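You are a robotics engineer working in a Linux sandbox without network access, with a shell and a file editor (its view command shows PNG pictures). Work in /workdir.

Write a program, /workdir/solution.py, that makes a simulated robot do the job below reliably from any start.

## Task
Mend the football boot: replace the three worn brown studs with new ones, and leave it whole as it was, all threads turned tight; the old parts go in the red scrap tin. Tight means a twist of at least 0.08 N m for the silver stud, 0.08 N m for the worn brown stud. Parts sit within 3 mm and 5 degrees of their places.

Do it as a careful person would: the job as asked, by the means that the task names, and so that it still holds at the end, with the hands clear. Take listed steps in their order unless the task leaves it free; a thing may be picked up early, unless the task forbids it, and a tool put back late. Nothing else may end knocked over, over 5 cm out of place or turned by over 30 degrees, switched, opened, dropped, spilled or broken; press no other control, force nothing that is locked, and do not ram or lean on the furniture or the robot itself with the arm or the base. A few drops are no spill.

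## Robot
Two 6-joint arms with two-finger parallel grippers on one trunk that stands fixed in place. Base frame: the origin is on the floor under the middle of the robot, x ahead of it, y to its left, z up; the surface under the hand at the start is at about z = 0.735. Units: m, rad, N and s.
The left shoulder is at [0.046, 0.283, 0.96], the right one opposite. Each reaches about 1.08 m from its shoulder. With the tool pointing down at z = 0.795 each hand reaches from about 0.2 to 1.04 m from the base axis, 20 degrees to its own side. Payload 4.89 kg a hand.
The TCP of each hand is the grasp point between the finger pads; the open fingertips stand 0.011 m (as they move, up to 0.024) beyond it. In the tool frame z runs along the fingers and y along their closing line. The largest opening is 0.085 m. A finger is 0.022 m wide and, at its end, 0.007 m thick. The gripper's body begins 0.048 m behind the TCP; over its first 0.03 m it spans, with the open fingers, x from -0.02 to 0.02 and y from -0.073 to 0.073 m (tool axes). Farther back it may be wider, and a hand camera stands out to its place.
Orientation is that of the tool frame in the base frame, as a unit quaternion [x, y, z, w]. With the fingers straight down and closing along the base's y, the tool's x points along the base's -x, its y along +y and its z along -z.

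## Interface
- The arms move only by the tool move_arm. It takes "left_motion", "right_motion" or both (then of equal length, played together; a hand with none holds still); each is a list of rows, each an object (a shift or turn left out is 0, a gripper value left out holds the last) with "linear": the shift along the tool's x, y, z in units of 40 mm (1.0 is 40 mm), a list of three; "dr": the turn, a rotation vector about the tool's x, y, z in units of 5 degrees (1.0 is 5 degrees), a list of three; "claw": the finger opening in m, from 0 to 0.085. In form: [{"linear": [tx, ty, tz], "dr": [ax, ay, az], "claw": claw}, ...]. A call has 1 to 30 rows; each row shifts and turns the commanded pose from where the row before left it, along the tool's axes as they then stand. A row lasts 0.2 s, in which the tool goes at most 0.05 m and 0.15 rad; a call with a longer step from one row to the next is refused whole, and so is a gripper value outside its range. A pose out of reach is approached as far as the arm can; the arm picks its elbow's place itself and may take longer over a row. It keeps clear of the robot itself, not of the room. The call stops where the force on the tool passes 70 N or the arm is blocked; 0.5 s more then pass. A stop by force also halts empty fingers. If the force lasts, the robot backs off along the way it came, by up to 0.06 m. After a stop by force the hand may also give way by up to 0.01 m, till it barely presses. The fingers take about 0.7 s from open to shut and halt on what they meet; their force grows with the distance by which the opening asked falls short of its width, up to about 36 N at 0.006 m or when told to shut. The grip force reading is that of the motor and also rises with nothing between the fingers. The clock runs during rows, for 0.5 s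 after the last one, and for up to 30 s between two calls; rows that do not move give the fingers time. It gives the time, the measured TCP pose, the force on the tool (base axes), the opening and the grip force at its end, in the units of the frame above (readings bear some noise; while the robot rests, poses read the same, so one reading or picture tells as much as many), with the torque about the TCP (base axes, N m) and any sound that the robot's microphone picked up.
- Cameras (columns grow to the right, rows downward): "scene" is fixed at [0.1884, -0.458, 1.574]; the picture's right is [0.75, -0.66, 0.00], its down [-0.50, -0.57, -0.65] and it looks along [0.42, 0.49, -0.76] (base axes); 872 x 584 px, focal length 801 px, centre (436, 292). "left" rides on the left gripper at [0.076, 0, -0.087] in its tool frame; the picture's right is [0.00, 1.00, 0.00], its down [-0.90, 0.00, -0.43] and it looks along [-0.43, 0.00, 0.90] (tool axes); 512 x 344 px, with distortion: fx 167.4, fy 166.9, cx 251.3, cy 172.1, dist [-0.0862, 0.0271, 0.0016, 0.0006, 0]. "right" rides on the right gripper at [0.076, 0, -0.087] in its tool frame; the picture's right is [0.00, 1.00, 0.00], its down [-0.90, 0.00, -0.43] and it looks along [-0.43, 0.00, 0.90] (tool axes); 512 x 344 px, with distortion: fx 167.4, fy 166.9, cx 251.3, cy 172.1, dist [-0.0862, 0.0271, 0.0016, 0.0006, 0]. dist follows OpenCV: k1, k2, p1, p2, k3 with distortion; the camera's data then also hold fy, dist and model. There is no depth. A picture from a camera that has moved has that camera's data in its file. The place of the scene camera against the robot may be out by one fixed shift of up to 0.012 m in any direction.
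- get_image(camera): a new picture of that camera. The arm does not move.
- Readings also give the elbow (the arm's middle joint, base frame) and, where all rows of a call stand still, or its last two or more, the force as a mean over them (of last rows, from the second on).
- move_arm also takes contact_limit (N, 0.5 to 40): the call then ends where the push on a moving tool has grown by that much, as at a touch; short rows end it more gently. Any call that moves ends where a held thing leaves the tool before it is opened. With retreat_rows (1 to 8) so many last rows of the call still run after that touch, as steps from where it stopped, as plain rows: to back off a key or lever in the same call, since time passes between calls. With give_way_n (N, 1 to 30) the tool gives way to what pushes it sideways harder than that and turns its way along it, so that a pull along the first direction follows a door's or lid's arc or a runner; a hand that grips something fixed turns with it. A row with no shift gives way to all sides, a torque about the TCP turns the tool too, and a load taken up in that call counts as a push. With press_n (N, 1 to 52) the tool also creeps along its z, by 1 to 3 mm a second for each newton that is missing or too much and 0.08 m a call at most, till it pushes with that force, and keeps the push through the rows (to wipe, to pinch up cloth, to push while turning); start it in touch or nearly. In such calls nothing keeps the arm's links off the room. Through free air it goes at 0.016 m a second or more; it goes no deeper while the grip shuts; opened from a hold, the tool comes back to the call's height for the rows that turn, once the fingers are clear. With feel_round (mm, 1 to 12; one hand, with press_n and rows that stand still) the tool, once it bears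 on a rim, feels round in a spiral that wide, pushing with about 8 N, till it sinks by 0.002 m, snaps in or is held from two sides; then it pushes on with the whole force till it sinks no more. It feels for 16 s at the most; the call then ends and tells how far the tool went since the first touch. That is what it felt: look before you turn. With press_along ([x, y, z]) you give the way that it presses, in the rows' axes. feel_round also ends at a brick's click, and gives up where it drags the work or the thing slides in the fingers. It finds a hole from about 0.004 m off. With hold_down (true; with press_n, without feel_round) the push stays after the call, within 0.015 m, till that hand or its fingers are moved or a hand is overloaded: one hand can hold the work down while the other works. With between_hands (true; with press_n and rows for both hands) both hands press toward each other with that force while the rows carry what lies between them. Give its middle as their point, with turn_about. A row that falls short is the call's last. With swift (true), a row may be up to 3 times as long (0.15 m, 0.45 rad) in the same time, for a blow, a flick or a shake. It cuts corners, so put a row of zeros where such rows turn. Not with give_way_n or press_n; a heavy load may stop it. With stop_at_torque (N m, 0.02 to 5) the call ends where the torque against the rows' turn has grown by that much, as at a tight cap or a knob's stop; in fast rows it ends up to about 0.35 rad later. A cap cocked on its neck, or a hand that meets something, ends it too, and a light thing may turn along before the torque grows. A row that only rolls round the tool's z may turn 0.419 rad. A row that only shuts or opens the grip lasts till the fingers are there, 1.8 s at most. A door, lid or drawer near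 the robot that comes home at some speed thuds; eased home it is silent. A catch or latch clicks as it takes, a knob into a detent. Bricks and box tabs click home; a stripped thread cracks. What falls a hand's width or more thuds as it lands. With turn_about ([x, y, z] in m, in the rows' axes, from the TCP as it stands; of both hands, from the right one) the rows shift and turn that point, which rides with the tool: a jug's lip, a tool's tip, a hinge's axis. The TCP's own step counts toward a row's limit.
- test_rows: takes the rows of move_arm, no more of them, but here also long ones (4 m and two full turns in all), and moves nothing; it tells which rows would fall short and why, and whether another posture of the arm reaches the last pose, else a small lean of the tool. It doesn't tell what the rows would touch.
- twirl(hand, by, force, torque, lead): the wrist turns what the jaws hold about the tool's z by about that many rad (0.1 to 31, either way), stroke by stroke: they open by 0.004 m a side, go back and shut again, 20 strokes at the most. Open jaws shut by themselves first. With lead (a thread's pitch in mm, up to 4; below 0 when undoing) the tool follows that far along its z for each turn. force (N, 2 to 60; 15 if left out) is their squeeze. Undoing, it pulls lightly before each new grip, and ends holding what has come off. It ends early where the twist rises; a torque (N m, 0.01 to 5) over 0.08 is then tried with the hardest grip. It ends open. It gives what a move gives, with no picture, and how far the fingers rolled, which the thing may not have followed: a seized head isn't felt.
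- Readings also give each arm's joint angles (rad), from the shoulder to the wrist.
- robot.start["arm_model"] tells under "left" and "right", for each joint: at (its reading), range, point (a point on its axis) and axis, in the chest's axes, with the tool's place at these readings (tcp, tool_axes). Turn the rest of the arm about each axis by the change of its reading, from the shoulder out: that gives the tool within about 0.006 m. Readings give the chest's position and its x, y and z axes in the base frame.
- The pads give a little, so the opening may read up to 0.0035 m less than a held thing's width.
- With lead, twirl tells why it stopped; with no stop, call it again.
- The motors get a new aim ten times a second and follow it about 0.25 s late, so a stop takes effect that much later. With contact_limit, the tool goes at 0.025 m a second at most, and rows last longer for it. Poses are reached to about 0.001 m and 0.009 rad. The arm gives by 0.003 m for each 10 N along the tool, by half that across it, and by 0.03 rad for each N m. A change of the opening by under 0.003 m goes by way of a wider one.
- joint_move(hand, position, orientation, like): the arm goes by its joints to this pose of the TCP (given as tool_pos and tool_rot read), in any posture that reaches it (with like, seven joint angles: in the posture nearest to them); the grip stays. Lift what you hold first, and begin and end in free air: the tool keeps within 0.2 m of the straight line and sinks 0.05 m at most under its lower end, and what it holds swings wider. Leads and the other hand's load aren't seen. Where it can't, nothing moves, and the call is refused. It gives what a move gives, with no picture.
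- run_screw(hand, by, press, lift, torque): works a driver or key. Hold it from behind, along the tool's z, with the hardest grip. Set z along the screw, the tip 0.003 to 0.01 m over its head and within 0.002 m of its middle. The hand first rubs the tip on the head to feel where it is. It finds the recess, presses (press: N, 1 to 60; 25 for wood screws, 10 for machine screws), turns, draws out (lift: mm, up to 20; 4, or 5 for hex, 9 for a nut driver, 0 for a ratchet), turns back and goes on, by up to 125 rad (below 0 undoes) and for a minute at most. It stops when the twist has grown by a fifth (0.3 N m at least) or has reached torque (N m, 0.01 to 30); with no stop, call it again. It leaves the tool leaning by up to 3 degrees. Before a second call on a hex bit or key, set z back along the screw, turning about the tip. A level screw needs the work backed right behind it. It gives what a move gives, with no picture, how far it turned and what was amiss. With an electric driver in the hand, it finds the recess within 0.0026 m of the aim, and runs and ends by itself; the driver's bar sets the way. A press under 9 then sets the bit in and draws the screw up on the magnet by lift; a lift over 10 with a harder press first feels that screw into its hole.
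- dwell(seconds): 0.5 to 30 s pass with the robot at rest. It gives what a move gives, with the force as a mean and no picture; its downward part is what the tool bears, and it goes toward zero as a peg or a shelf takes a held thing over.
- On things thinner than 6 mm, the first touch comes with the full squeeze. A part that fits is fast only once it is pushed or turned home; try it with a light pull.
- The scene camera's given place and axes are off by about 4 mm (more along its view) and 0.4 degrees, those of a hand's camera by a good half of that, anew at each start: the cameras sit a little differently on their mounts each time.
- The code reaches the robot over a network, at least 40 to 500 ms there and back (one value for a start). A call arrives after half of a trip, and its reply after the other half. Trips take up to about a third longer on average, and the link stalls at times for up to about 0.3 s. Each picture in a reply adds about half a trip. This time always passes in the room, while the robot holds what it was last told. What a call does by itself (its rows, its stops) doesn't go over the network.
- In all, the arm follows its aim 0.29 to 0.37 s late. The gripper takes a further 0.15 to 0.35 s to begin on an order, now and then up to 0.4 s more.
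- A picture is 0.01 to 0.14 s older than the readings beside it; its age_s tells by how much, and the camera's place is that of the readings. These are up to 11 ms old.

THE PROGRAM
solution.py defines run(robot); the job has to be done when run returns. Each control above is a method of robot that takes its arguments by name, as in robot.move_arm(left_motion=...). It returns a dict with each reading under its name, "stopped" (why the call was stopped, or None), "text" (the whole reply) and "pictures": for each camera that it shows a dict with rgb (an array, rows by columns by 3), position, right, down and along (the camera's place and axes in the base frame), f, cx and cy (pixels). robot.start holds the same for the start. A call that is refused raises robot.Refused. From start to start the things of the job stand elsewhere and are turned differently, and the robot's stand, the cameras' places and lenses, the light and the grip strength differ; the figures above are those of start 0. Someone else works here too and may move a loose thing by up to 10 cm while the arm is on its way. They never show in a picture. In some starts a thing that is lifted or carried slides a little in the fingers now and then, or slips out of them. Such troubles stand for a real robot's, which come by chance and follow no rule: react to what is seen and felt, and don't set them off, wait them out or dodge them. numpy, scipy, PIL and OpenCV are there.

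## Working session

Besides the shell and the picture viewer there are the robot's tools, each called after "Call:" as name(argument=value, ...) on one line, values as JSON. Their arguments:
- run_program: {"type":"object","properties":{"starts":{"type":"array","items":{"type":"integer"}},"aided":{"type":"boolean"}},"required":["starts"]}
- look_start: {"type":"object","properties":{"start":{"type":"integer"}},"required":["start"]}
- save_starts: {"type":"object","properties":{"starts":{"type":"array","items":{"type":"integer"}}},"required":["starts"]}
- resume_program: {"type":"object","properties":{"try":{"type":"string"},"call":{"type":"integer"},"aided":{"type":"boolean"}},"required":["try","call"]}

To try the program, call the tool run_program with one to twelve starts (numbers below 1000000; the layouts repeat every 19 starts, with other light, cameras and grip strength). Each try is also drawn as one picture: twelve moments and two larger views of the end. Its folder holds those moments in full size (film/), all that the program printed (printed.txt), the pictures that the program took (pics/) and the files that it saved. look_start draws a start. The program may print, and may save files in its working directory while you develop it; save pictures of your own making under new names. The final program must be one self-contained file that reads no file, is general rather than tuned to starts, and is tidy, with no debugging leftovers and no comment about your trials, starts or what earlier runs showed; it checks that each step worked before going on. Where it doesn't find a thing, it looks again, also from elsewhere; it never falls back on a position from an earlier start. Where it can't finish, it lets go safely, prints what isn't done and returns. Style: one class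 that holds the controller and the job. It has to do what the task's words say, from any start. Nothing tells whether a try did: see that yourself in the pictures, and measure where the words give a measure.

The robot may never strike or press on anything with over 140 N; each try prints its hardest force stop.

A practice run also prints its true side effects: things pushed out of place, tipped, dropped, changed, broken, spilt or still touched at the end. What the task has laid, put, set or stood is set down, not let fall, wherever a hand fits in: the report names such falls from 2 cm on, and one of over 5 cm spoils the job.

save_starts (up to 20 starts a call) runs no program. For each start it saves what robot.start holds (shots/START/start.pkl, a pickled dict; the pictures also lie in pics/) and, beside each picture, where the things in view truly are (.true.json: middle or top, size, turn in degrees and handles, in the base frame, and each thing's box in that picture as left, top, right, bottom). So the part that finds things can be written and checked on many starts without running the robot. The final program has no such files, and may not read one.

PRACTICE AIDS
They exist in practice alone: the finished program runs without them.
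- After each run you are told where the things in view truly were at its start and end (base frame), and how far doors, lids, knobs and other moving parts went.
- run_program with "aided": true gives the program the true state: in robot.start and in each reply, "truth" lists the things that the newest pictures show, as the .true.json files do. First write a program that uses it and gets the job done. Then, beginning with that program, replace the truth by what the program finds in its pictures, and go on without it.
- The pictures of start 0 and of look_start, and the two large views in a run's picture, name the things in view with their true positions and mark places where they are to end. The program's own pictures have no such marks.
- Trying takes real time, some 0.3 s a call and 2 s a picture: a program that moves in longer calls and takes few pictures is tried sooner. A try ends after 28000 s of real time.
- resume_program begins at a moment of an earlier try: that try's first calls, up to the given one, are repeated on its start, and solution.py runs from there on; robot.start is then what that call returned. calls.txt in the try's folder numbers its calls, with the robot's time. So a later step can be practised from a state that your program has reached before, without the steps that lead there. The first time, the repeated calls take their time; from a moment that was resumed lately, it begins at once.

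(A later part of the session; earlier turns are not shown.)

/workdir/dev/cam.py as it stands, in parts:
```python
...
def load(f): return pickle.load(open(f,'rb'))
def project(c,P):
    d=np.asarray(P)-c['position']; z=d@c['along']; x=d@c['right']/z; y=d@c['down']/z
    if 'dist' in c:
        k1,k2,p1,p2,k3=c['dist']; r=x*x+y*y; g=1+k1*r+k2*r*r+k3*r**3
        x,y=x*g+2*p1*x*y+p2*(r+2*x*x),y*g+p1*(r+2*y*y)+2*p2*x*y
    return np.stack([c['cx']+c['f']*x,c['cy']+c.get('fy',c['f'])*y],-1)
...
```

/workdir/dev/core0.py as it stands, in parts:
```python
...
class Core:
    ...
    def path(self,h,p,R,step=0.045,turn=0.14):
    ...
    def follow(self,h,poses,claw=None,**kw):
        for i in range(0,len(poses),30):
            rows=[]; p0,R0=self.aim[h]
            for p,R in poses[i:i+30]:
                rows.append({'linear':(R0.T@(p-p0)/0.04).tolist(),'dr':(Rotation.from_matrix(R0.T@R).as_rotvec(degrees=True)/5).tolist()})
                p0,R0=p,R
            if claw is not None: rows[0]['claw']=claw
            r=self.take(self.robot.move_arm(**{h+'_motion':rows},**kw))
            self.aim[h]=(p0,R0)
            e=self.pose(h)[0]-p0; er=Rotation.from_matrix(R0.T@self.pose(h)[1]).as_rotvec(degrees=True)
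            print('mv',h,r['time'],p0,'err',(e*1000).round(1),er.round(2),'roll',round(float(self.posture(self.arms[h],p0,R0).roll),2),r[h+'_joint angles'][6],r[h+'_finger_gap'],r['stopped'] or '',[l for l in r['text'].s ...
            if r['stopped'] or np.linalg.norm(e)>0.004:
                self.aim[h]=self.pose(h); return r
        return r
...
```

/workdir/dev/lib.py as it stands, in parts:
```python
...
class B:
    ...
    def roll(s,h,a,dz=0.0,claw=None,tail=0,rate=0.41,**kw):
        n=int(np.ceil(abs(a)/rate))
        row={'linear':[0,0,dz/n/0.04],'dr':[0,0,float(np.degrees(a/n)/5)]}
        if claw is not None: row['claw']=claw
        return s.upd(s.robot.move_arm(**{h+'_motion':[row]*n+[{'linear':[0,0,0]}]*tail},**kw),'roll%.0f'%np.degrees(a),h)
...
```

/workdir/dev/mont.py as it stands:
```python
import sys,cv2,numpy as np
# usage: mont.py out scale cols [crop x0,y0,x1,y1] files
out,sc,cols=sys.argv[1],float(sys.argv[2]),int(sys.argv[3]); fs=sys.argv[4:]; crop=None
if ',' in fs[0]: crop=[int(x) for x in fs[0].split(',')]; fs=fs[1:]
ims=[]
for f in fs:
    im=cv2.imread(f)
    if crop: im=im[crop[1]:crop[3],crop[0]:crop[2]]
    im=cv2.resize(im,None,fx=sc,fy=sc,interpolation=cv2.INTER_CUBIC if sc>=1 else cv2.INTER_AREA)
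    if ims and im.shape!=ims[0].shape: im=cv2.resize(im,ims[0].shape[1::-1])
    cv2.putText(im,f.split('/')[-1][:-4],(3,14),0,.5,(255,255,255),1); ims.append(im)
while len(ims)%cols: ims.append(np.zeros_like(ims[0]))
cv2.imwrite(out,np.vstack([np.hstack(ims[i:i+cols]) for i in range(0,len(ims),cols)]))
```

View /workdir/dev/m.png

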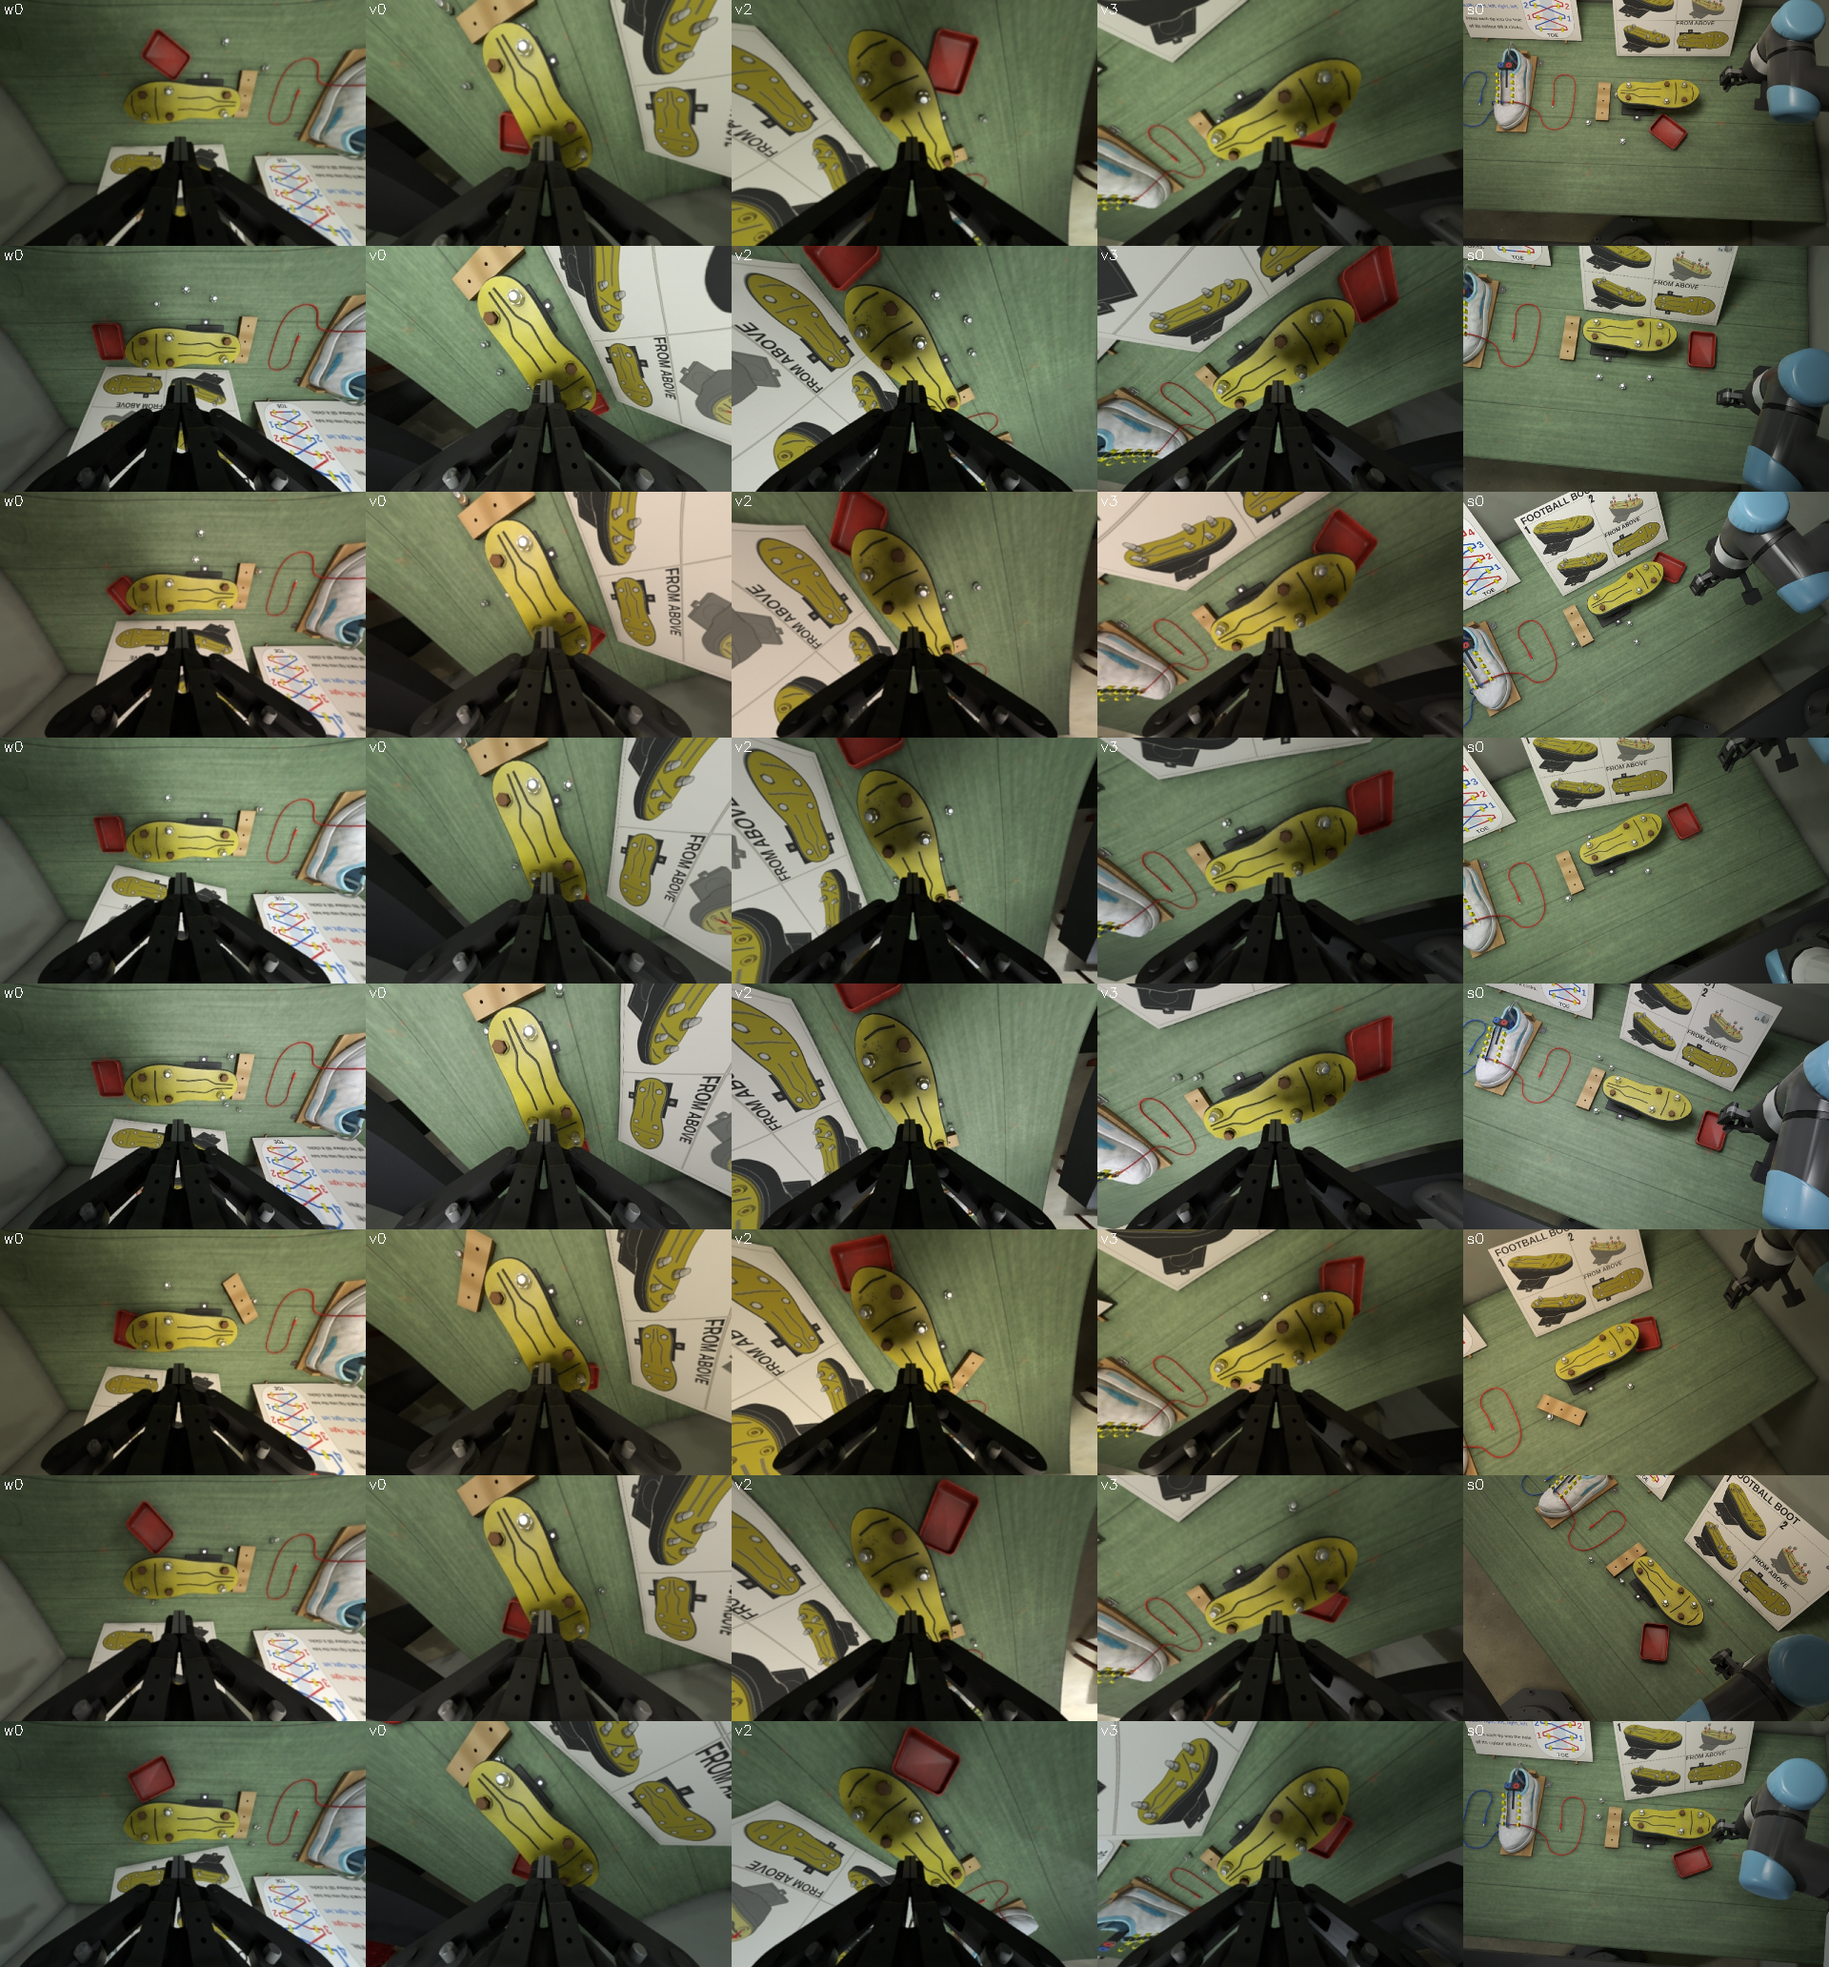

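```bash
cd /workdir; python3 dev/mont.py dev/m.png 2 5 170,60,340,230 runs/012_start11/{g0,g1,g2,g3,h0,h1,h2,h3,h4,h5}.png runs/006_start0/c{2,3,4,5,6}.png; cat dev/e7.py; python3 - <<'E'
import pickle,json
print(json.load(open('/workdir/shots/5/pics/000_scene.true.json')))
E
```

```text
def run(robot):
    b=Core(robot); D=np.radians
    print(b.arms)
    cam=np.array(robot.start['pictures']['scene']['position'])
    b.move('right',[0.40,-0.55,1.1],upright(0),claw=0.03)
    h='left'
    p=np.array([0.50,0.12,1.0])
    mid=p+[0,0,0.08]
    v=unit(mid-cam); z=unit(-UP+v*(v@UP)); 
    for k,a in enumerate([0,90,180,270]):
        x=rot(z*D(a))@v; R=np.column_stack([x,np.cross(z,x),z])
        print(b.posture(b.arms[h],p,R))
        b.move(h,p,R,claw=0.028); b.pic('scene',f'g{k}')
    b.move(h,[0.40,0.55,1.1],upright(0)); b.pic('scene','s0')
    h='right'
    c=np.array([0.578,-0.05,0.80])
    for k,(p,yaw,tilt) in enumerate([([0.56,-0.05,0.95],0,0),([0.62,-0.05,0.93],160,0),([0.578,-0.1,0.92],90,0),([0.578,0.0,0.92],-90,0),([0.44,-0.05,0.90],0,20),([0.44,-0.05,0.81],0,40)]):
        b.move(h,p,rot([0,-D(tilt),0])@upright(D(yaw)),claw=0.085); b.pic(h,f'h{k}')
{'time_s': 0.0, 'things': [{'name': 'silver stud', 'centre': [0.49, 0.085, 0.743], 'size': [0.018, 0.016, 0.022], 'yaw': -115.0, 'tilt': 108, 'foot_top_z': [0.732, 0.755], 'box': [276, 371, 292, 387]}, {'name': 'silver stud', 'centre': [0.699, -0.002, 0.853], 'size': [0.018, 0.016, 0.022], 'yaw': -90.0, 'tilt': 0, 'foot_top_z': [0.842, 0.864], 'box': [359, 206, 374, 221]}, {'name': 'silver stud', 'centre': [0.649, -0.124, 0.853], 'size': [0.018, 0.016, 0.022], 'yaw': -90.0, 'tilt': 0, 'foot_top_z': [0.842, 0.864], 'box': [448, 254, 463, 269]}, {'name': 'silver stud', 'centre': [0.778, -0.074, 0.746], 'size': [0.018, 0.016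, 0.022], 'yaw': 32.0, 'tilt': 0, 'foot_top_z': [0.735, 0.757], 'box': [425, 194, 437, 208]}, {'name': 'silver stud', 'centre': [0.699, 0.15, 0.743], 'size': [0.018, 0.016, 0.022], 'yaw': -164.0, 'tilt': 90, 'foot_top_z': [0.731, 0.755], 'box': [261, 225, 277, 237]}, {'name': 'silver stud', 'centre': [0.706, -0.18, 0.853], 'size': [0.018, 0.016, 0.022], 'yaw': -90.0, 'tilt': 0, 'foot_top_z': [0.842, 0.864], 'box': [497, 219, 512, 234]}, {'name': 'worn brown stud', 'centre': [0.657, -0.002, 0.849], 'size': [0.018, 0.016, 0.016], 'yaw': -90.0, 'tilt': 0, 'foot_top_z': [0.842, 0.857], 'box': [354, 236, 369, 251]}, {'name': 'worn brown stud', 'centre': [0.707, -0.124, 0.849], 'size': [0.018, 0.016, 0.016], 'yaw': -90.0, 'tilt': 0, 'foot_top_z': [0.842, 0.857], 'box': [454, 213, 468, 228]}, {'name': 'worn brown stud', 'centre': [0.656, -0.18, 0.849], 'size': [0.018, 0.016, 0.016], 'yaw': -90.0, 'tilt': 0, 'foot_top_z': [0.842, 0.857], 'box': [493, 255, 507, 270]}, {'name': 'scrap tin', 'top': [0.59, -0.252, 0.739], 'size': [0.074, 0.104], 'yaw': -106.0}, {'name': 'stud holder', 'centre': [0.611, 0.117, 0.745], 'size': [0.044, 0.14, 0.02], 'yaw': -98.0, 'tilt': 0, 'foot_top_z': [0.735, 0.755], 'box': [245, 240, 310, 344]}, {'name': 'red lace', 'centre': [0.67, 0.262, 0.745], 'corners': [[0.574, 0.249, 0.737], [0.745, 0.201, 0.737], [0.781, 0.249, 0.737], [0.64, 0.373, 0.817]], 'top_z': 0.818, 'box': [143, 173, 243, 307]}, {'name': 'red lace tip', 'centre': [0.665, 0.272, 0.738], 'size': [0.006, 0.007, 0.03], 'yaw': -91.0, 'tilt': 90, 'foot_top_z': [0.735, 0.741]}, {'name': 'red scrap tin', 'centre': [0.59, -0.252, 0.749], 'size': [0.08, 0.11, 0.028], 'yaw': -106.0, 'tilt': 0, 'foot_top_z': [0.735, 0.763], 'box': [500, 294, 582, 388]}]}
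```

View /workdir/dev/m.png

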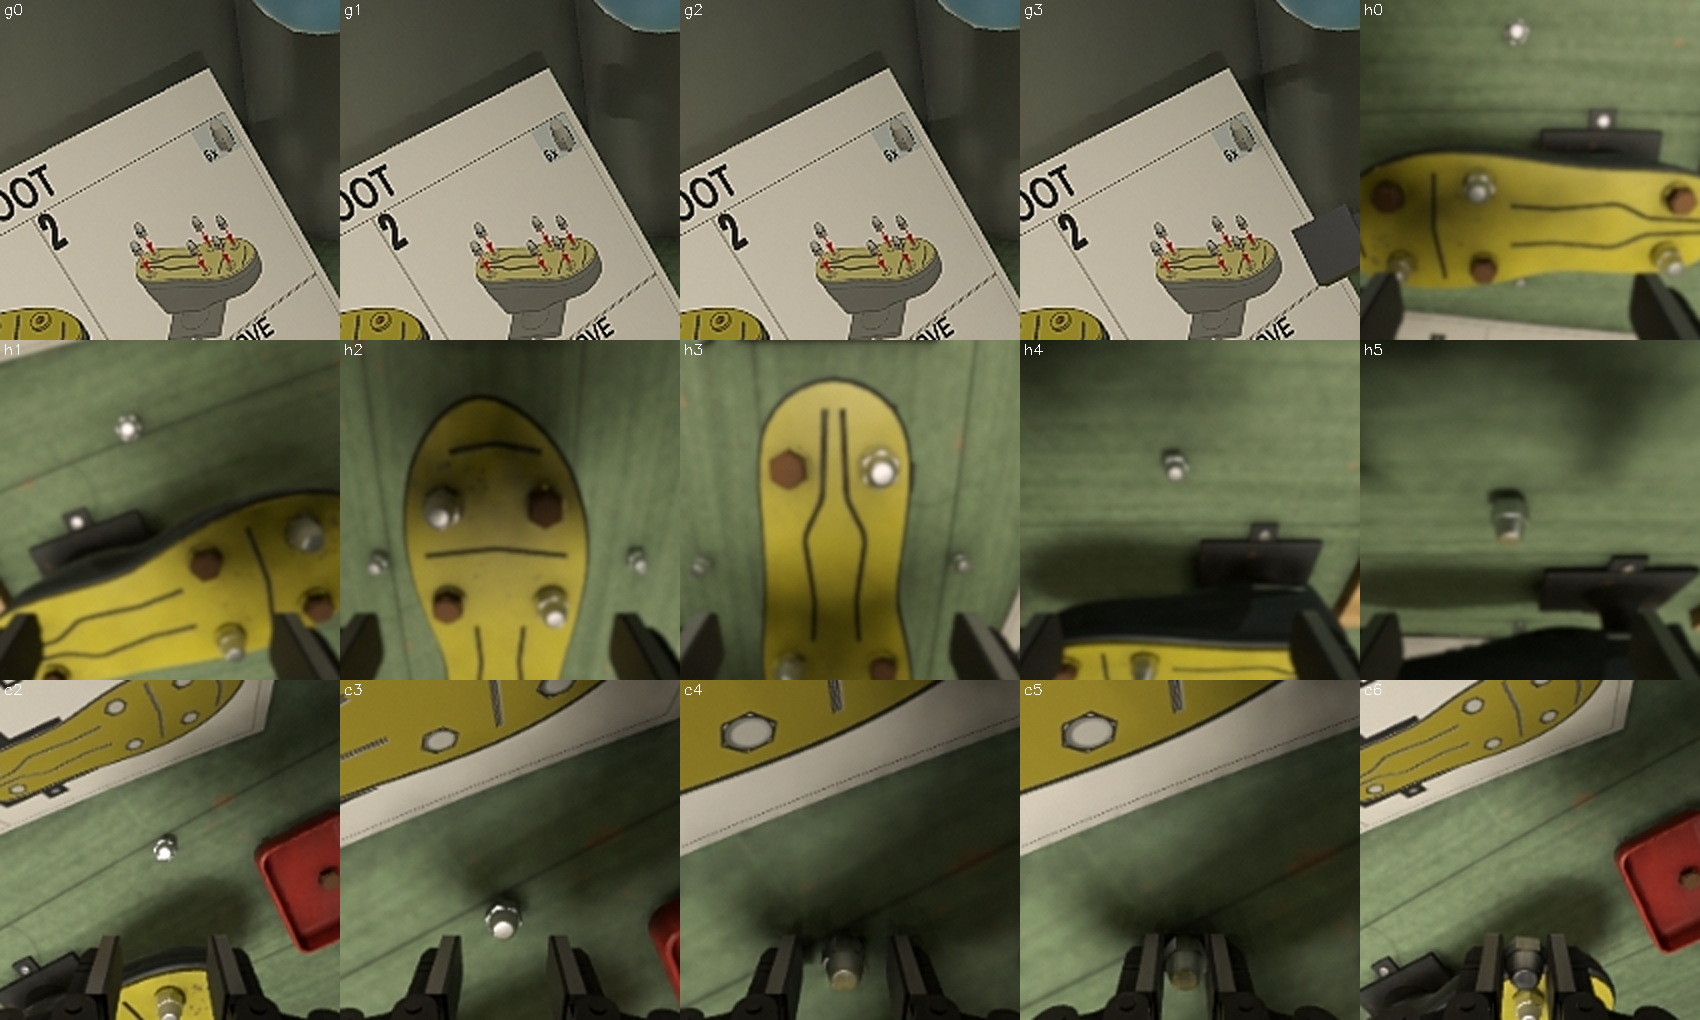

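```bash
cd /workdir; cat > dev/col.py <<'E'
import sys; sys.path.insert(0,'dev')
from cam import *
import glob
np.set_printoptions(precision=2,suppress=True,linewidth=200)
def samp(c,P):
    uv=project(c,P).astype(np.float32).reshape(1,-1,2)
    return cv2.remap(c['rgb'],uv[...,0],uv[...,1],cv2.INTER_LINEAR)[0].astype(float)
def chroma(x):
    l=np.log(x+6); return np.stack([l[...,0]-l[...,1],l[...,2]-l[...,1],l.mean(-1)],-1)
for d in sorted(glob.glob('runs/013_*')):
    T=load(d+'/start.pkl')['truth']
    br=np.array([t['centre'] for t in T if t['name']=='worn brown stud'])
    c=np.array([br[:,0].min()+0.022,br[:,1].min()+0.08,0])
    tin=[t for t in T if t['name']=='red scrap tin'][0]; ho=[t for t in T if t['name']=='stud holder'][0]
    for n in ('s0','w0','v1'):
        p=load(f'{d}/{n}.pkl')['pic']
        g=np.mgrid[-1:1:7j,-1:1:7j].reshape(2,-1).T; g=np.c_[g,0*g[:,0]]
        tab=np.median(chroma(samp(p,c+[-0.13,0.1,0.735]+g*0.03)),0)
        f=lambda P,r:np.median(chroma(samp(p,np.array(P)+g*r)),0)-tab
        print(d[-2:],n,'tab',tab,'yel',f(c+[0,0.03,0.845],0.025),'toe',f(c+[0,-0.06,0.845],0.02),'brown',f(br[br[:,1].argmax()]+[0,0,0.008],0.003),'red',f(tin['centre'],0.02),'wood',f(np.array(ho['centre'])+[-0.02,0.0,0.01],0.012))
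E
python3 dev/col.py
```

```text
19 s0 tab [-0.11 -0.33  4.77] yel [ 0.18 -0.59  0.14] toe [ 0.19 -0.66 -0.  ] brown [ 0.2  -0.39 -0.02] red [ 1.06  0.14 -0.53] wood [ 0.32 -0.15  0.17]
19 w0 tab [-0.13 -0.33  4.88] yel [ 0.17 -0.46  0.14] toe [ 0.2  -0.75 -0.44] brown [ 0.43 -0.14 -0.26] red [ 1.17  0.05 -0.94] wood [ 0.3  -0.12  0.16]
19 v1 tab [-0.13 -0.33  4.91] yel [ 0.18 -0.63  0.06] toe [ 0.21 -0.89 -0.82] brown [ 0.44 -0.12 -0.26] red [ 1.21  0.02 -0.94] wood [ 0.31 -0.13  0.16]
20 s0 tab [-0.09 -0.31  4.71] yel [ 0.18 -0.61  0.18] toe [ 0.19 -0.67  0.03] brown [ 0.43 -0.11 -0.3 ] red [ 0.84  0.16 -0.2 ] wood [ 0.31 -0.12  0.24]
20 w0 tab [-0.14 -0.31  4.67] yel [ 0.17 -0.46  0.2 ] toe [ 0.21 -0.74 -0.46] brown [ 0.43 -0.11 -0.23] red [ 0.92  0.14 -0.28] wood [ 0.31 -0.14  0.21]
20 v1 tab [-0.14 -0.31  4.67] yel [ 0.18 -0.62  0.13] toe [ 0.21 -0.97 -1.05] brown [ 0.44 -0.14 -0.21] red [ 1.08  0.1  -0.49] wood [ 0.32 -0.15  0.21]
22 s0 tab [-0.16 -0.27  4.75] yel [ 0.18 -0.51  0.22] toe [ 0.19 -0.56  0.1 ] brown [ 0.19 -0.37 -0.22] red [ 0.84  0.16 -0.27] wood [ 0.32 -0.14  0.2 ]
22 w0 tab [-0.16 -0.24  4.8 ] yel [ 0.18 -0.42  0.18] toe [ 0.2  -0.76 -0.52] brown [ 0.42 -0.13 -0.23] red [ 1.19  0.07 -0.94] wood [ 0.31 -0.13  0.19]
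22 v1 tab [-0.17 -0.24  4.81] yel [ 0.19 -0.6   0.13] toe [ 0.21 -0.94 -1.07] brown [ 0.45 -0.12 -0.21] red [ 1.18  0.04 -0.88] wood [ 0.32 -0.14  0.2 ]
24 s0 tab [-0.19 -0.27  4.73] yel [ 0.21 -0.89  0.04] toe [ 0.21 -0.83 -0.05] brown [ 0.45 -0.1  -0.35] red [ 1.22  0.09 -0.58] wood [ 0.33 -0.13  0.18]
24 w0 tab [-0.14 -0.27  4.8 ] yel [ 0.18 -0.44  0.14] toe [ 0.21 -0.73 -0.56] brown [ 0.43 -0.15 -0.27] red [ 1.09  0.09 -0.98] wood [ 0.32 -0.12  0.18]
24 v1 tab [-0.14 -0.27  4.8 ] yel [ 0.19 -0.61  0.06] toe [ 0.21 -0.93 -1.14] brown [ 0.44 -0.13 -0.26] red [ 1.2   0.04 -1.14] wood [ 0.32 -0.13  0.15]
25 s0 tab [-0.15 -0.25  4.79] yel [ 0.19 -0.61  0.17] toe [ 0.19 -0.66  0.07] brown [ 0.43 -0.1  -0.22] red [ 1.13  0.06 -0.51] wood [ 0.31 -0.12  0.23]
25 w0 tab [-0.07 -0.29  4.83] yel [ 0.17 -0.43  0.17] toe [ 0.21 -0.74 -0.52] brown [ 0.43 -0.14 -0.24] red [ 0.55 -0.63 -0.82] wood [ 0.31 -0.13  0.17]
25 v1 tab [-0.07 -0.29  4.88] yel [ 0.18 -0.63  0.09] toe [ 0.21 -0.91 -1.03] brown [ 0.44 -0.12 -0.25] red [ 0.22 -0.89 -1.13] wood [ 0.32 -0.14  0.17]
28 s0 tab [-0.15 -0.28  4.79] yel [ 0.18 -0.54  0.17] toe [ 0.19 -0.65  0.02] brown [ 0.38 -0.3  -0.23] red [ 1.07  0.12 -0.56] wood [ 0.32 -0.13  0.17]
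28 w0 tab [-0.15 -0.23  4.96] yel [ 0.17 -0.41  0.16] toe [ 0.2  -0.75 -0.53] brown [ 0.41 -0.14 -0.24] red [ 1.14  0.06 -0.94] wood [ 0.3  -0.13  0.17]
28 v1 tab [-0.16 -0.25  4.93] yel [ 0.19 -0.61  0.11] toe [ 0.21 -0.87 -1.04] brown [ 0.44 -0.12 -0.24] red [ 1.2   0.06 -0.94] wood [ 0.32 -0.14  0.18]
29 s0 tab [-0.11 -0.15  4.96] yel [ 0.15 -0.37  0.15] toe [ 0.16 -0.42  0.04] brown [ 0.38 -0.16 -0.27] red [ 0.87  0.11 -0.46] wood [ 0.27 -0.11  0.13]
29 w0 tab [-0.12 -0.17  5.01] yel [ 0.15 -0.33  0.15] toe [ 0.17 -0.66 -0.48] brown [ 0.37 -0.16 -0.26] red [ 1.15  0.04 -1.03] wood [ 0.27 -0.11  0.13]
29 v1 tab [-0.12 -0.18  5.05] yel [ 0.16 -0.52  0.05] toe [ 0.18 -0.91 -1.1 ] brown [ 0.38 -0.15 -0.25] red [ 1.18  0.02 -1.01] wood [ 0.27 -0.12  0.14]Traceback (most recent call last):
  File "/workdir/dev/col.py", line 14, in <module>
    tin=[t for t in T if t['name']=='red scrap tin'][0]; ho=[t for t in T if t['name']=='stud holder'][0]
                                                            ~~~~~~~~~~~~~~~~~~~~~~~~~~~~~~~~~~~~~~~~~~^^^
IndexError: list index out of range
```

```bash
mkdir -p /workdir/dev/parts; cd /workdir/dev; cat > parts/00_head.py <<'E'
"""Mends the football boot: the worn brown studs go into the scrap tin, new ones are screwed in."""
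from types import SimpleNamespace as Record

import cv2
import numpy as np
from scipy import ndimage, optimize
from scipy.spatial.transform import Rotation

MM = 0.001
DEG = np.pi / 180
UP = np.array([0.0, 0.0, 1.0])
TABLE = 0.735

# The boot on its last, in mm along it (towards the toe) and across it.
SOLE_HEIGHT = 109.3 * MM
OUTLINE = np.array([(-128, 0), (-120, 18), (-110, 28), (-100, 32), (-80, 35), (-30, 35), (0, 39),
                    (20, 43), (50, 47), (70, 46), (90, 41), (110, 30), (120, 20), (128, 0)]) * MM
SOCKETS = np.array([(u, side * v, 0) for u, v in ((-98, 21), (24, 29), (80, 25))
                    for side in (1, -1)]) * MM
WAIST = np.array([-35, 0, 0]) * MM
BOSS = 3 * MM
TIN = np.array([80, 110, 28]) * MM
TIN_WALL = 4 * MM
HOLDER = np.array([44, 140, 20]) * MM

# A stud, measured along its axis from the end of its shank.
SHANK = 5.4 * MM
HEX_MIDDLE = 9.2 * MM
HEX_TOP = 13 * MM
LENGTH = {"silver": 22.4 * MM, "brown": 15.5 * MM}
FLATS = 16 * MM
PITCH = 0.8 * MM

FINGERTIP = 23.5 * MM


def rot(vector):
    return Rotation.from_rotvec(vector).as_matrix()


def spin(angle):
    """Turns about z, one for each angle."""
    return rot(np.multiply.outer(angle, UP))


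def upright(yaw):
    """Tool axes with the fingers straight down."""
    return spin(yaw) @ np.diag([-1.0, 1.0, -1.0])


def unit(vector):
    return vector / np.linalg.norm(vector, axis=-1, keepdims=True)


def wrap(angle, period=2 * np.pi):
    return (angle + period / 2) % period - period / 2


def combos(*ranges):
    """All combinations of the given values, one to a row."""
    return np.stack(np.meshgrid(*ranges, indexing="ij"), -1).reshape(-1, len(ranges))


def ramp(value, low, high):
    return np.clip((value - low) / (high - low), 0, 1)


def ring(radius, height, count):
    angle = np.arange(count) * 2 * np.pi / count
    return np.column_stack([radius * np.cos(angle), radius * np.sin(angle), np.full(count, height)])


def box(size):
    return combos((-0.5, 0.5), (-0.5, 0.5), (0, 1)) * size


def placed(thing, points):
    """Takes points from a thing's own frame to the base frame."""
    return thing.at + np.asarray(points) @ spin(thing.yaw).T


def pad_reach(gap):
    """How far the fingertips stand beyond the TCP."""
    return np.interp(gap, (0.016, 0.03, 0.05, 0.085), (FINGERTIP, 0.0231, 0.021, 0.011))


def gripper_parts(gap):
    """The fingers, the body and the camera as convex clouds of points in the tool frame."""
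    g, tip = gap / 2 / MM, pad_reach(gap) / MM
    # Two cross-sections of each part: z, x from, x to, y from, y to.
    halves = [((tip, -11, 11, g, g + 7), (tip - 7, -11, 11, g, g + 7)),
              ((tip - 7, -11, 11, g, g + 14), (tip - 40, -11, 11, g, g + 14)),
              ((tip - 40, -13, 13, g, g + 16), (tip - 48, -14, 14, g, g + 33)),
              ((tip - 48, -14, 14, g, g + 33), (tip - 63, -20, 20, g, g + 37)),
              ((tip - 63, -20, 20, 0, g + 37), (-75, -20, 20, 0, 63 + g / 4)),
              ((-75, -20, 20, 0, 63 + g / 4), (-106, -31, 31, 0, 45)),
              ((-106, -38, 38, 0, 38), (-190, -42, 42, 0, 42)),
              ((-87, -55, -31, 0, 17), (-125, -55, -31, 0, 17)),
              ((-87, 85, 88, 0, 12), (-97, 65, 93, 0, 12)),
              ((-97, 65, 93, 0, 12), (-111, 68, 99, 0, 12)),
              ((-111, 68, 99, 0, 12), (-125, 37, 80, 0, 12))]
    mix = combos(np.linspace(0, 1, 4), np.linspace(0, 1, 4), np.linspace(0, 1, 3))
    parts = []
    for near, far in np.array(halves):
        z, x0, x1, y0, y1 = (near + mix[:, :1] * (far - near)).T
        cloud = np.column_stack([x0 + mix[:, 1] * (x1 - x0), y0 + mix[:, 2] * (y1 - y0), z]) * MM
        parts += [cloud, cloud * (1, -1, 1)]
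    return parts


E
cat > parts/20_see.py <<'E'
    # ---- Pictures

    def develop(self, camera, picture):
        """Prepares a picture: its colours against the table's, and what the fingers hide."""
        light = np.log(cv2.GaussianBlur(picture["rgb"].astype(np.float32), (0, 0), 0.6) + 6)
        view = Record(camera=camera, origin=np.array(picture["position"], float),
                      axes=np.column_stack([picture[key] for key in ("right", "down", "along")]),
                      focal=np.array([picture["f"], picture.get("fy", picture["f"])]),
                      centre=np.array([picture["cx"], picture["cy"]]),
                      dist=picture.get("dist", np.zeros(5)))
        shown = np.ones(light.shape[:2], np.uint8)
        if camera != "scene":
            position, axes = self.pose(camera)
            for part in gripper_parts(self.state[camera + "_finger_gap"])[:12]:
                pixels = self.project(view, position + part @ axes.T).clip(-2000, 2000)
                cv2.fillConvexPoly(shown, cv2.convexHull(pixels.astype(np.int32)), 0)
            shown = cv2.erode(shown, np.ones((15, 15), np.uint8))
        view.layers = np.dstack([light[..., 0] - light[..., 1], light[..., 2] - light[..., 1],
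                                 light.mean(2), shown]).astype(np.float32)
        if camera not in self.table_tint:
            bright = view.layers[(shown > 0) & (view.layers[..., 2] > 4)][:, :2]
            greenish = bright[bright[:, 0] < np.percentile(bright[:, 0], 20)]
            tint = np.median(greenish, 0)
            for _ in range(5):
                tint = np.median(bright[np.abs(bright - tint).max(1) < 0.06], 0)
            self.table_tint[camera] = tint
        view.layers[..., :2] -= self.table_tint[camera]
        return view

    def eye(self, view):
        """The camera's true place and axes."""
        if view.camera != self.hand:
            return view.origin, view.axes
        return view.origin + view.axes @ self.mount[:3], view.axes @ rot(self.mount[3:])

    def project(self, view, points):
        origin, axes = self.eye(view)
        local = (points - origin) @ axes
        depth = np.maximum(local[..., 2], 1e-4)
        x, y = (local[..., 0] / depth).clip(-9, 9), (local[..., 1] / depth).clip(-9, 9)
        k1, k2, p1, p2, k3 = view.dist
        r = np.minimum(x * x + y * y, 5)
        gain = 1 + r * (k1 + r * (k2 + r * k3))
        bent = np.stack([x * gain + 2 * p1 * x * y + p2 * (r + 2 * x * x),
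                         y * gain + 2 * p2 * x * y + p1 * (r + 2 * y * y)], -1)
        return view.centre + view.focal * bent

    def overhead(self, view, middle, span, step):
        """The picture laid flat on the level plane through middle; rows run along x."""
        ticks = np.arange(-span, span + step / 2, step)
        points = middle + combos(ticks, ticks, [0]).reshape(len(ticks), len(ticks), 3)
        pixels = self.project(view, points).astype(np.float32)
        layers = cv2.remap(view.layers, pixels[..., 0], pixels[..., 1], cv2.INTER_LINEAR)
        return Record(red=layers[..., 0], blue=layers[..., 1], light=layers[..., 2],
                      shown=layers[..., 3] > 0.99, points=points, step=step, eye=self.eye(view)[0])

    @staticmethod
    def colour(sheet, name):
        """How surely each point has the named colour, from 0 to 1."""
        red, blue, lit = sheet.red, sheet.blue, ramp(sheet.light, 2.9, 3.3) * sheet.shown
        if name == "table":
            return lit * ramp(np.hypot(red, 0.7 * blue), 0.13, 0.07)
        if name == "yellow":
            return lit * ramp(blue + 0.6 * red, -0.08, -0.24) * ramp(red, 0.04, 0.1)
        if name == "red":
            return lit * ramp(red, 0.5, 0.7)
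        warm = lit * ramp(blue, 0, -0.05) * ramp(blue + 0.6 * red, -0.1, -0.02) * ramp(red, 0.75, 0.6)
        if name == "wood":
            return warm * ramp(red, 0.1, 0.2)
        return warm * ramp(red, 0.25, 0.33)

    @staticmethod
    def covered(sheets, evidence, bodies):
        """The evidence that lies within the silhouettes of each convex body, as an area."""
        ways = ring(1, 0, 24)[:, :2]
        along = ((np.arange(6) + 0.5) / 6)[:, None]
        total = 0
        for sheet, votes in zip(sheets, evidence):
            corner = sheet.points[0, 0]
            rays = bodies - sheet.eye
            shadow = sheet.eye[:2] + rays[..., :2] * ((corner[2] - sheet.eye[2]) / rays[..., 2:])
            shadow = (shadow - corner[:2]) / sheet.step
            hull = np.take_along_axis(shadow, (shadow @ ways.T).argmax(1)[..., None], 1)
            edge = np.roll(hull, -1, 1) - hull
            spots = hull[:, :, None] + along * edge[:, :, None]
            running = np.pad(np.cumsum(votes, 0) - votes / 2, ((0, 0), (1, 1)))
            sums = ndimage.map_coordinates(running, [spots[..., 0], spots[..., 1] + 1], order=1,
                                           mode="nearest")
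            total = total + (sums.mean(2) * edge[..., 1]).sum(1) * sheet.step ** 2
        return total

    def fit(self, sheets, evidence, body, seeds, stride):
        """Lays a convex body where it covers most evidence. Seeds are rows of x, y, z and yaw."""
        def best(poses):
            scores = np.concatenate([
                self.covered(sheets, evidence,
                             batch[:, None, :3] + body @ spin(batch[:, 3]).transpose(0, 2, 1))
                for batch in np.array_split(poses, len(poses) // 1000 + 1)])
            return poses[scores.argmax()], scores.max()

        pose, score = best(seeds)
        moves = combos((0, -1, 1), (0, -1, 1), [0], np.array([0, -1, 1]) / np.abs(body).max())
        while stride > 0.1 * MM:
            better, gain = best(pose + moves * stride)
            if gain > score + 1e-9:
                pose, score = better, gain
            else:
                stride /= 2
        return Record(at=pose[:3], yaw=pose[3], score=score / len(sheets))

    def locate(self, views, name, body, middle, span):
        """Finds a large thing of the named colour whose foot is level with middle."""
        top = middle + UP * body[:, 2].max()
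        sheets = [self.overhead(view, top, span, max(span / 200, MM)) for view in views]
        own = [self.colour(sheet, name) for sheet in sheets]
        other = [sheet.shown if name == "yellow" else self.colour(sheet, "table") for sheet in sheets]
        evidence = [mine - (1 - mine) * theirs for mine, theirs in zip(own, other)]
        skip = round(12 * MM / sheets[0].step)
        dense = ndimage.uniform_filter(np.sum(evidence, 0), 3 * skip)[::skip, ::skip].ravel()
        spots = sheets[0].points[::skip, ::skip].reshape(-1, 3)[np.argsort(-dense)[:300]]
        seeds = [(x, y, middle[2], yaw) for x, y, _ in spots for yaw in np.arange(0, 360, 15) * DEG]
        thing = self.fit(sheets, evidence, body, np.array(seeds), 8 * MM)
        thing.match = thing.score / cv2.contourArea(cv2.convexHull(body[:, :2].astype(np.float32)))
        return thing

    def find_boot(self, views, middle, span):
        flat = np.column_stack([OUTLINE, np.zeros(len(OUTLINE))])
        middle = np.append(middle[:2], self.table + SOLE_HEIGHT)
        return self.locate(views, "yellow", np.vstack([flat, flat * (1, -1, 1)]), middle, span)

    def calibrate(self, views):
        """Finds how the hand camera sits on its mount, by making all views of the sole agree."""
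        local = combos(np.arange(-135, 136, 1.5), np.arange(-54, 55, 1.5), [0]) * MM
        inside = np.abs(local[:, 1]) < np.interp(local[:, 0], *OUTLINE.T) + 7 * MM
        flat = np.linalg.norm(local[:, None] - SOCKETS, axis=2).min(1) > 19 * MM
        points = placed(self.boot, local[inside & flat])

        def read(images):
            return np.array([ndimage.map_coordinates(image, self.project(view, points).T[::-1], order=1)
                             for view, image in zip(views, images)])

        def disagreement(scaled, images, shown):
            self.mount = scaled * expected
            values = read(images)
            mean = (values * shown).sum(0) / np.maximum(shown.sum(0), 1)
            return np.append((values - mean)[shown], 0.3 * scaled)

        expected = np.repeat([2 * MM, 0.2 * DEG], 3)
        yellow = [self.colour(Record(red=view.layers[..., 0], blue=view.layers[..., 1],
                                     light=view.layers[..., 2], shown=1), "yellow") for view in views]
        for blur in (3, 1):
            images = [ndimage.gaussian_filter(image.astype(float), blur) for image in yellow]
            shown = read([view.layers[..., 3] for view in views]) > 0.99
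            answer = optimize.least_squares(disagreement, self.mount / expected, loss="soft_l1",
                                            f_scale=0.2, max_nfev=15, args=(images, shown))
            self.mount = answer.x * expected

E
cat > off.py <<'E'
import sys,glob,pickle,time,types
sys.path.insert(0,'/workdir/dev')
import numpy as np, cv2
np.set_printoptions(precision=2,suppress=True,linewidth=200)
def load(f): return pickle.load(open(f,'rb'))
def source():
    return ''.join(open(f).read() for f in sorted(glob.glob('/workdir/dev/parts/*.py')))
G={}; exec(compile(source(),'sol','exec'),G); globals().update({k:v for k,v in G.items() if not k.startswith('__')})
def make(start):
    return Cobbler(types.SimpleNamespace(start=start))
def view(b,f,cam='right'):
    d=load(f); b.state.update(d['r']); return b.develop(cam,d['pic'])
E
cat > parts/10_class.py <<'E'
class Cobbler:
    def __init__(self, robot):
        self.robot = robot
        self.state = dict(robot.start)
        self.hand = None
        self.mount = np.zeros(6)
        self.table = TABLE
        self.table_tint = {}

    def pose(self, hand):
        return (np.array(self.state[hand + "_tool_pos"]),
                Rotation.from_quat(self.state[hand + "_tool_rot"]).as_matrix())

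E
cat > t1.py <<'E'
from off import *
import json
for s in range(19):
    st=load(f'/workdir/shots/{s}/start.pkl'); b=make(st)
    T=sum([json.load(open(f'/workdir/shots/{s}/pics/000_{c}.true.json'))['things'] for c in ('scene','left','right')],[])
    br=np.array([t['centre'] for t in T if t['name']=='worn brown stud'])
    c=np.array([br[:,0].min()+0.022,br[:,1].min()+0.08])
    t=time.time()
    V=[b.develop(k,p) for k,p in st['pictures'].items()]
    B=b.find_boot(V,np.array([0.65,0,0]),0.6)
    print(s,(B.at[:2]-c)*1000,round(wrap(B.yaw)/DEG,1),round(B.match,2),b.table_tint,round(time.time()-t,1))
E
python3 t1.py
```

```text
0 [ 0.38 16.  ] -87.1 0.78 {'scene': array([-0.14, -0.32], dtype=float32), 'right': array([-0.11, -0.3 ], dtype=float32), 'left': array([-0.16, -0.27], dtype=float32)} 1.8
1 [-1.25  8.13] -87.6 0.74 {'scene': array([-0.16, -0.25], dtype=float32), 'right': array([-0.17, -0.24], dtype=float32), 'left': array([-0.18, -0.23], dtype=float32)} 1.6
2 [ 4.   -5.12] -86.3 0.75 {'scene': array([-0.2 , -0.27], dtype=float32), 'right': array([-0.19, -0.3 ], dtype=float32), 'left': array([-0.17, -0.29], dtype=float32)} 1.6
3 [3.13 6.25] -91.2 0.55 {'scene': array([-0.17, -0.27], dtype=float32), 'right': array([-0.17, -0.27], dtype=float32), 'left': array([-0.16, -0.28], dtype=float32)} 1.5
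4 [-1.25  0.25] -87.1 0.78 {'scene': array([-0.16, -0.27], dtype=float32), 'right': array([-0.16, -0.27], dtype=float32), 'left': array([-0.22, -0.22], dtype=float32)} 1.8
5 [-2.75  5.5 ] -87.4 0.78 {'scene': array([-0.12, -0.32], dtype=float32), 'right': array([-0.13, -0.31], dtype=float32), 'left': array([-0.18, -0.28], dtype=float32)} 1.7
6 [-2.12  2.25] -87.1 0.75 {'scene': array([-0.14, -0.31], dtype=float32), 'right': array([-0.09, -0.31], dtype=float32), 'left': array([-0.12, -0.31], dtype=float32)} 1.8
7 [-0.75  0.38] -87.1 0.85 {'scene': array([-0.15, -0.28], dtype=float32), 'right': array([-0.15, -0.28], dtype=float32), 'left': array([-0.15, -0.27], dtype=float32)} 1.7
8 [ 2.   -4.25] -87.9 0.85 {'scene': array([-0.23, -0.25], dtype=float32), 'right': array([-0.25, -0.23], dtype=float32), 'left': array([-0.2 , -0.27], dtype=float32)} 1.8
9 [ 1.75 -0.87] -87.0 0.79 {'scene': array([-0.22, -0.21], dtype=float32), 'right': array([-0.19, -0.24], dtype=float32), 'left': array([-0.19, -0.22], dtype=float32)} 1.7
10 [ 2.13 -2.62] -87.1 0.81 {'scene': array([-0.08, -0.32], dtype=float32), 'right': array([-0.16, -0.26], dtype=float32), 'left': array([-0.17, -0.28], dtype=float32)} 1.7
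11 [2.25 0.5 ] -87.4 0.79 {'scene': array([-0.12, -0.33], dtype=float32), 'right': array([-0.1 , -0.34], dtype=float32), 'left': array([-0.14, -0.31], dtype=float32)} 1.6
12 [1. 2.] -91.9 0.59 {'scene': array([-0.2 , -0.27], dtype=float32), 'right': array([-0.19, -0.28], dtype=float32), 'left': array([-0.18, -0.28], dtype=float32)} 1.7
13 [ 0.63 -5.75] -87.1 0.46 {'scene': array([-0.16, -0.27], dtype=float32), 'right': array([-0.19, -0.26], dtype=float32), 'left': array([-0.16, -0.3 ], dtype=float32)} 1.6
14 [2. 3.] -87.1 0.84 {'scene': array([-0.23, -0.22], dtype=float32), 'right': array([-0.22, -0.3 ], dtype=float32), 'left': array([-0.18, -0.26], dtype=float32)} 1.8
15 [-3.    4.75] -88.0 0.73 {'scene': array([-0.24, -0.21], dtype=float32), 'right': array([-0.14, -0.27], dtype=float32), 'left': array([-0.16, -0.3 ], dtype=float32)} 1.6
16 [1.13 6.25] -87.1 0.88 {'scene': array([-0.13, -0.29], dtype=float32), 'right': array([-0.14, -0.3 ], dtype=float32), 'left': array([-0.1 , -0.31], dtype=float32)} 1.7
17 [ 4.88 -5.  ] -88.0 0.47 {'scene': array([-0.2 , -0.29], dtype=float32), 'right': array([-0.19, -0.28], dtype=float32), 'left': array([-0.19, -0.28], dtype=float32)} 1.7
18 [1.5 4. ] -88.2 0.68 {'scene': array([-0.15, -0.25], dtype=float32), 'right': array([-0.1, -0.3], dtype=float32), 'left': array([-0.17, -0.25], dtype=float32)} 1.7
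```

```bash
cd /workdir/dev; cat > t2.py <<'E'
from off import *
ims=[]; acc=[]
for d in sorted(glob.glob('/workdir/runs/013_*')):
    S=load(d+'/start.pkl'); T=S['truth']; b=make(S['start']); b.hand='right'
    br=np.array([t['centre'] for t in T if t['name']=='worn brown stud'])
    c=np.array([br[:,0].min()+0.022,br[:,1].min()+0.08,0])
    t=time.time()
    V=[view(b,f'{d}/{n}.pkl') for n in ('w0','v0','v1','v2','v3')]
    b.boot=b.find_boot(V,c,0.2); b.boot.yaw=-np.pi/2
    b.calibrate(V); t1=time.time()-t
    B=b.find_boot(V,c,0.2)
    print(d[-2:],'mount',b.mount[:3]*1000,b.mount[3:]/DEG,(B.at-c)[:2]*1000,round(wrap(B.yaw)/DEG,1),round(B.match,2),round(t1,1))
    sh=[b.overhead(v,c+UP*(b.table+SOLE_HEIGHT),0.14,0.0005) for v in V]
    Y=sum(b.colour(s,'yellow') for s in sh)/np.maximum(1,sum(s.shown*1.0 for s in sh))
    acc.append(Y)
    sh=[b.overhead(v,c+UP*0.855,0.14,0.0005) for v in V]
    Br=sum(b.colour(s,'brown') for s in sh)/np.maximum(1,sum(s.shown*1.0 for s in sh))
    ims.append(np.dstack([0*Y,Y,np.maximum(Y,Br)])[160:400])
ims.append(np.dstack([np.mean(acc,0)]*3)[160:400]); ims.append(ims[-1]*0)
np.save('solemean.npy',np.mean(acc,0))
cv2.imwrite('m.png',(np.vstack([np.hstack(ims[i:i+3]) for i in range(0,12,3)])*255).astype(np.uint8))
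E
python3 t2.py
```

```text
19 mount [-2.48 -0.15  2.48] [ 0.13  0.76 -0.63] [1.  2.5] -87.5 0.64 5.8
20 mount [-2.1   0.45 10.54] [ 0.49  0.4  -0.41] [0.38 1.  ] -87.3 0.63 5.6
22 mount [0.2  1.74 9.4 ] [ 0.48 -0.3   0.05] [1. 0.] -88.9 0.58 5.3
24 mount [-1.43 -0.01 -0.4 ] [ 0.19  0.33 -0.06] [0.25 0.  ] -88.0 0.62 5.3
25 mount [-2.1   0.39  1.41] [ 0.28  0.21 -0.33] [1.   1.13] -87.5 0.61 5.9
28 mount [-2.94  1.92  2.84] [ 0.77  0.59 -1.22] [0.75 1.75] -87.1 0.6 5.6
29 mount [3.41 1.54 9.85] [ 0.95 -0.38  0.7 ] [0.88 1.63] -91.2 0.49 6.0
31 mount [-0.31  1.47 -0.57] [ 0.25  0.34 -1.27] [1.38 0.13] -87.1 0.63 5.3
32 mount [0.37 0.84 4.99] [0.16 0.15 0.22] [1.38 0.75] -87.9 0.66 6.0
35 mount [0.39 1.78 6.24] [ 0.39  0.18 -0.02] [1.38 2.13] -89.0 0.63 6.1
```

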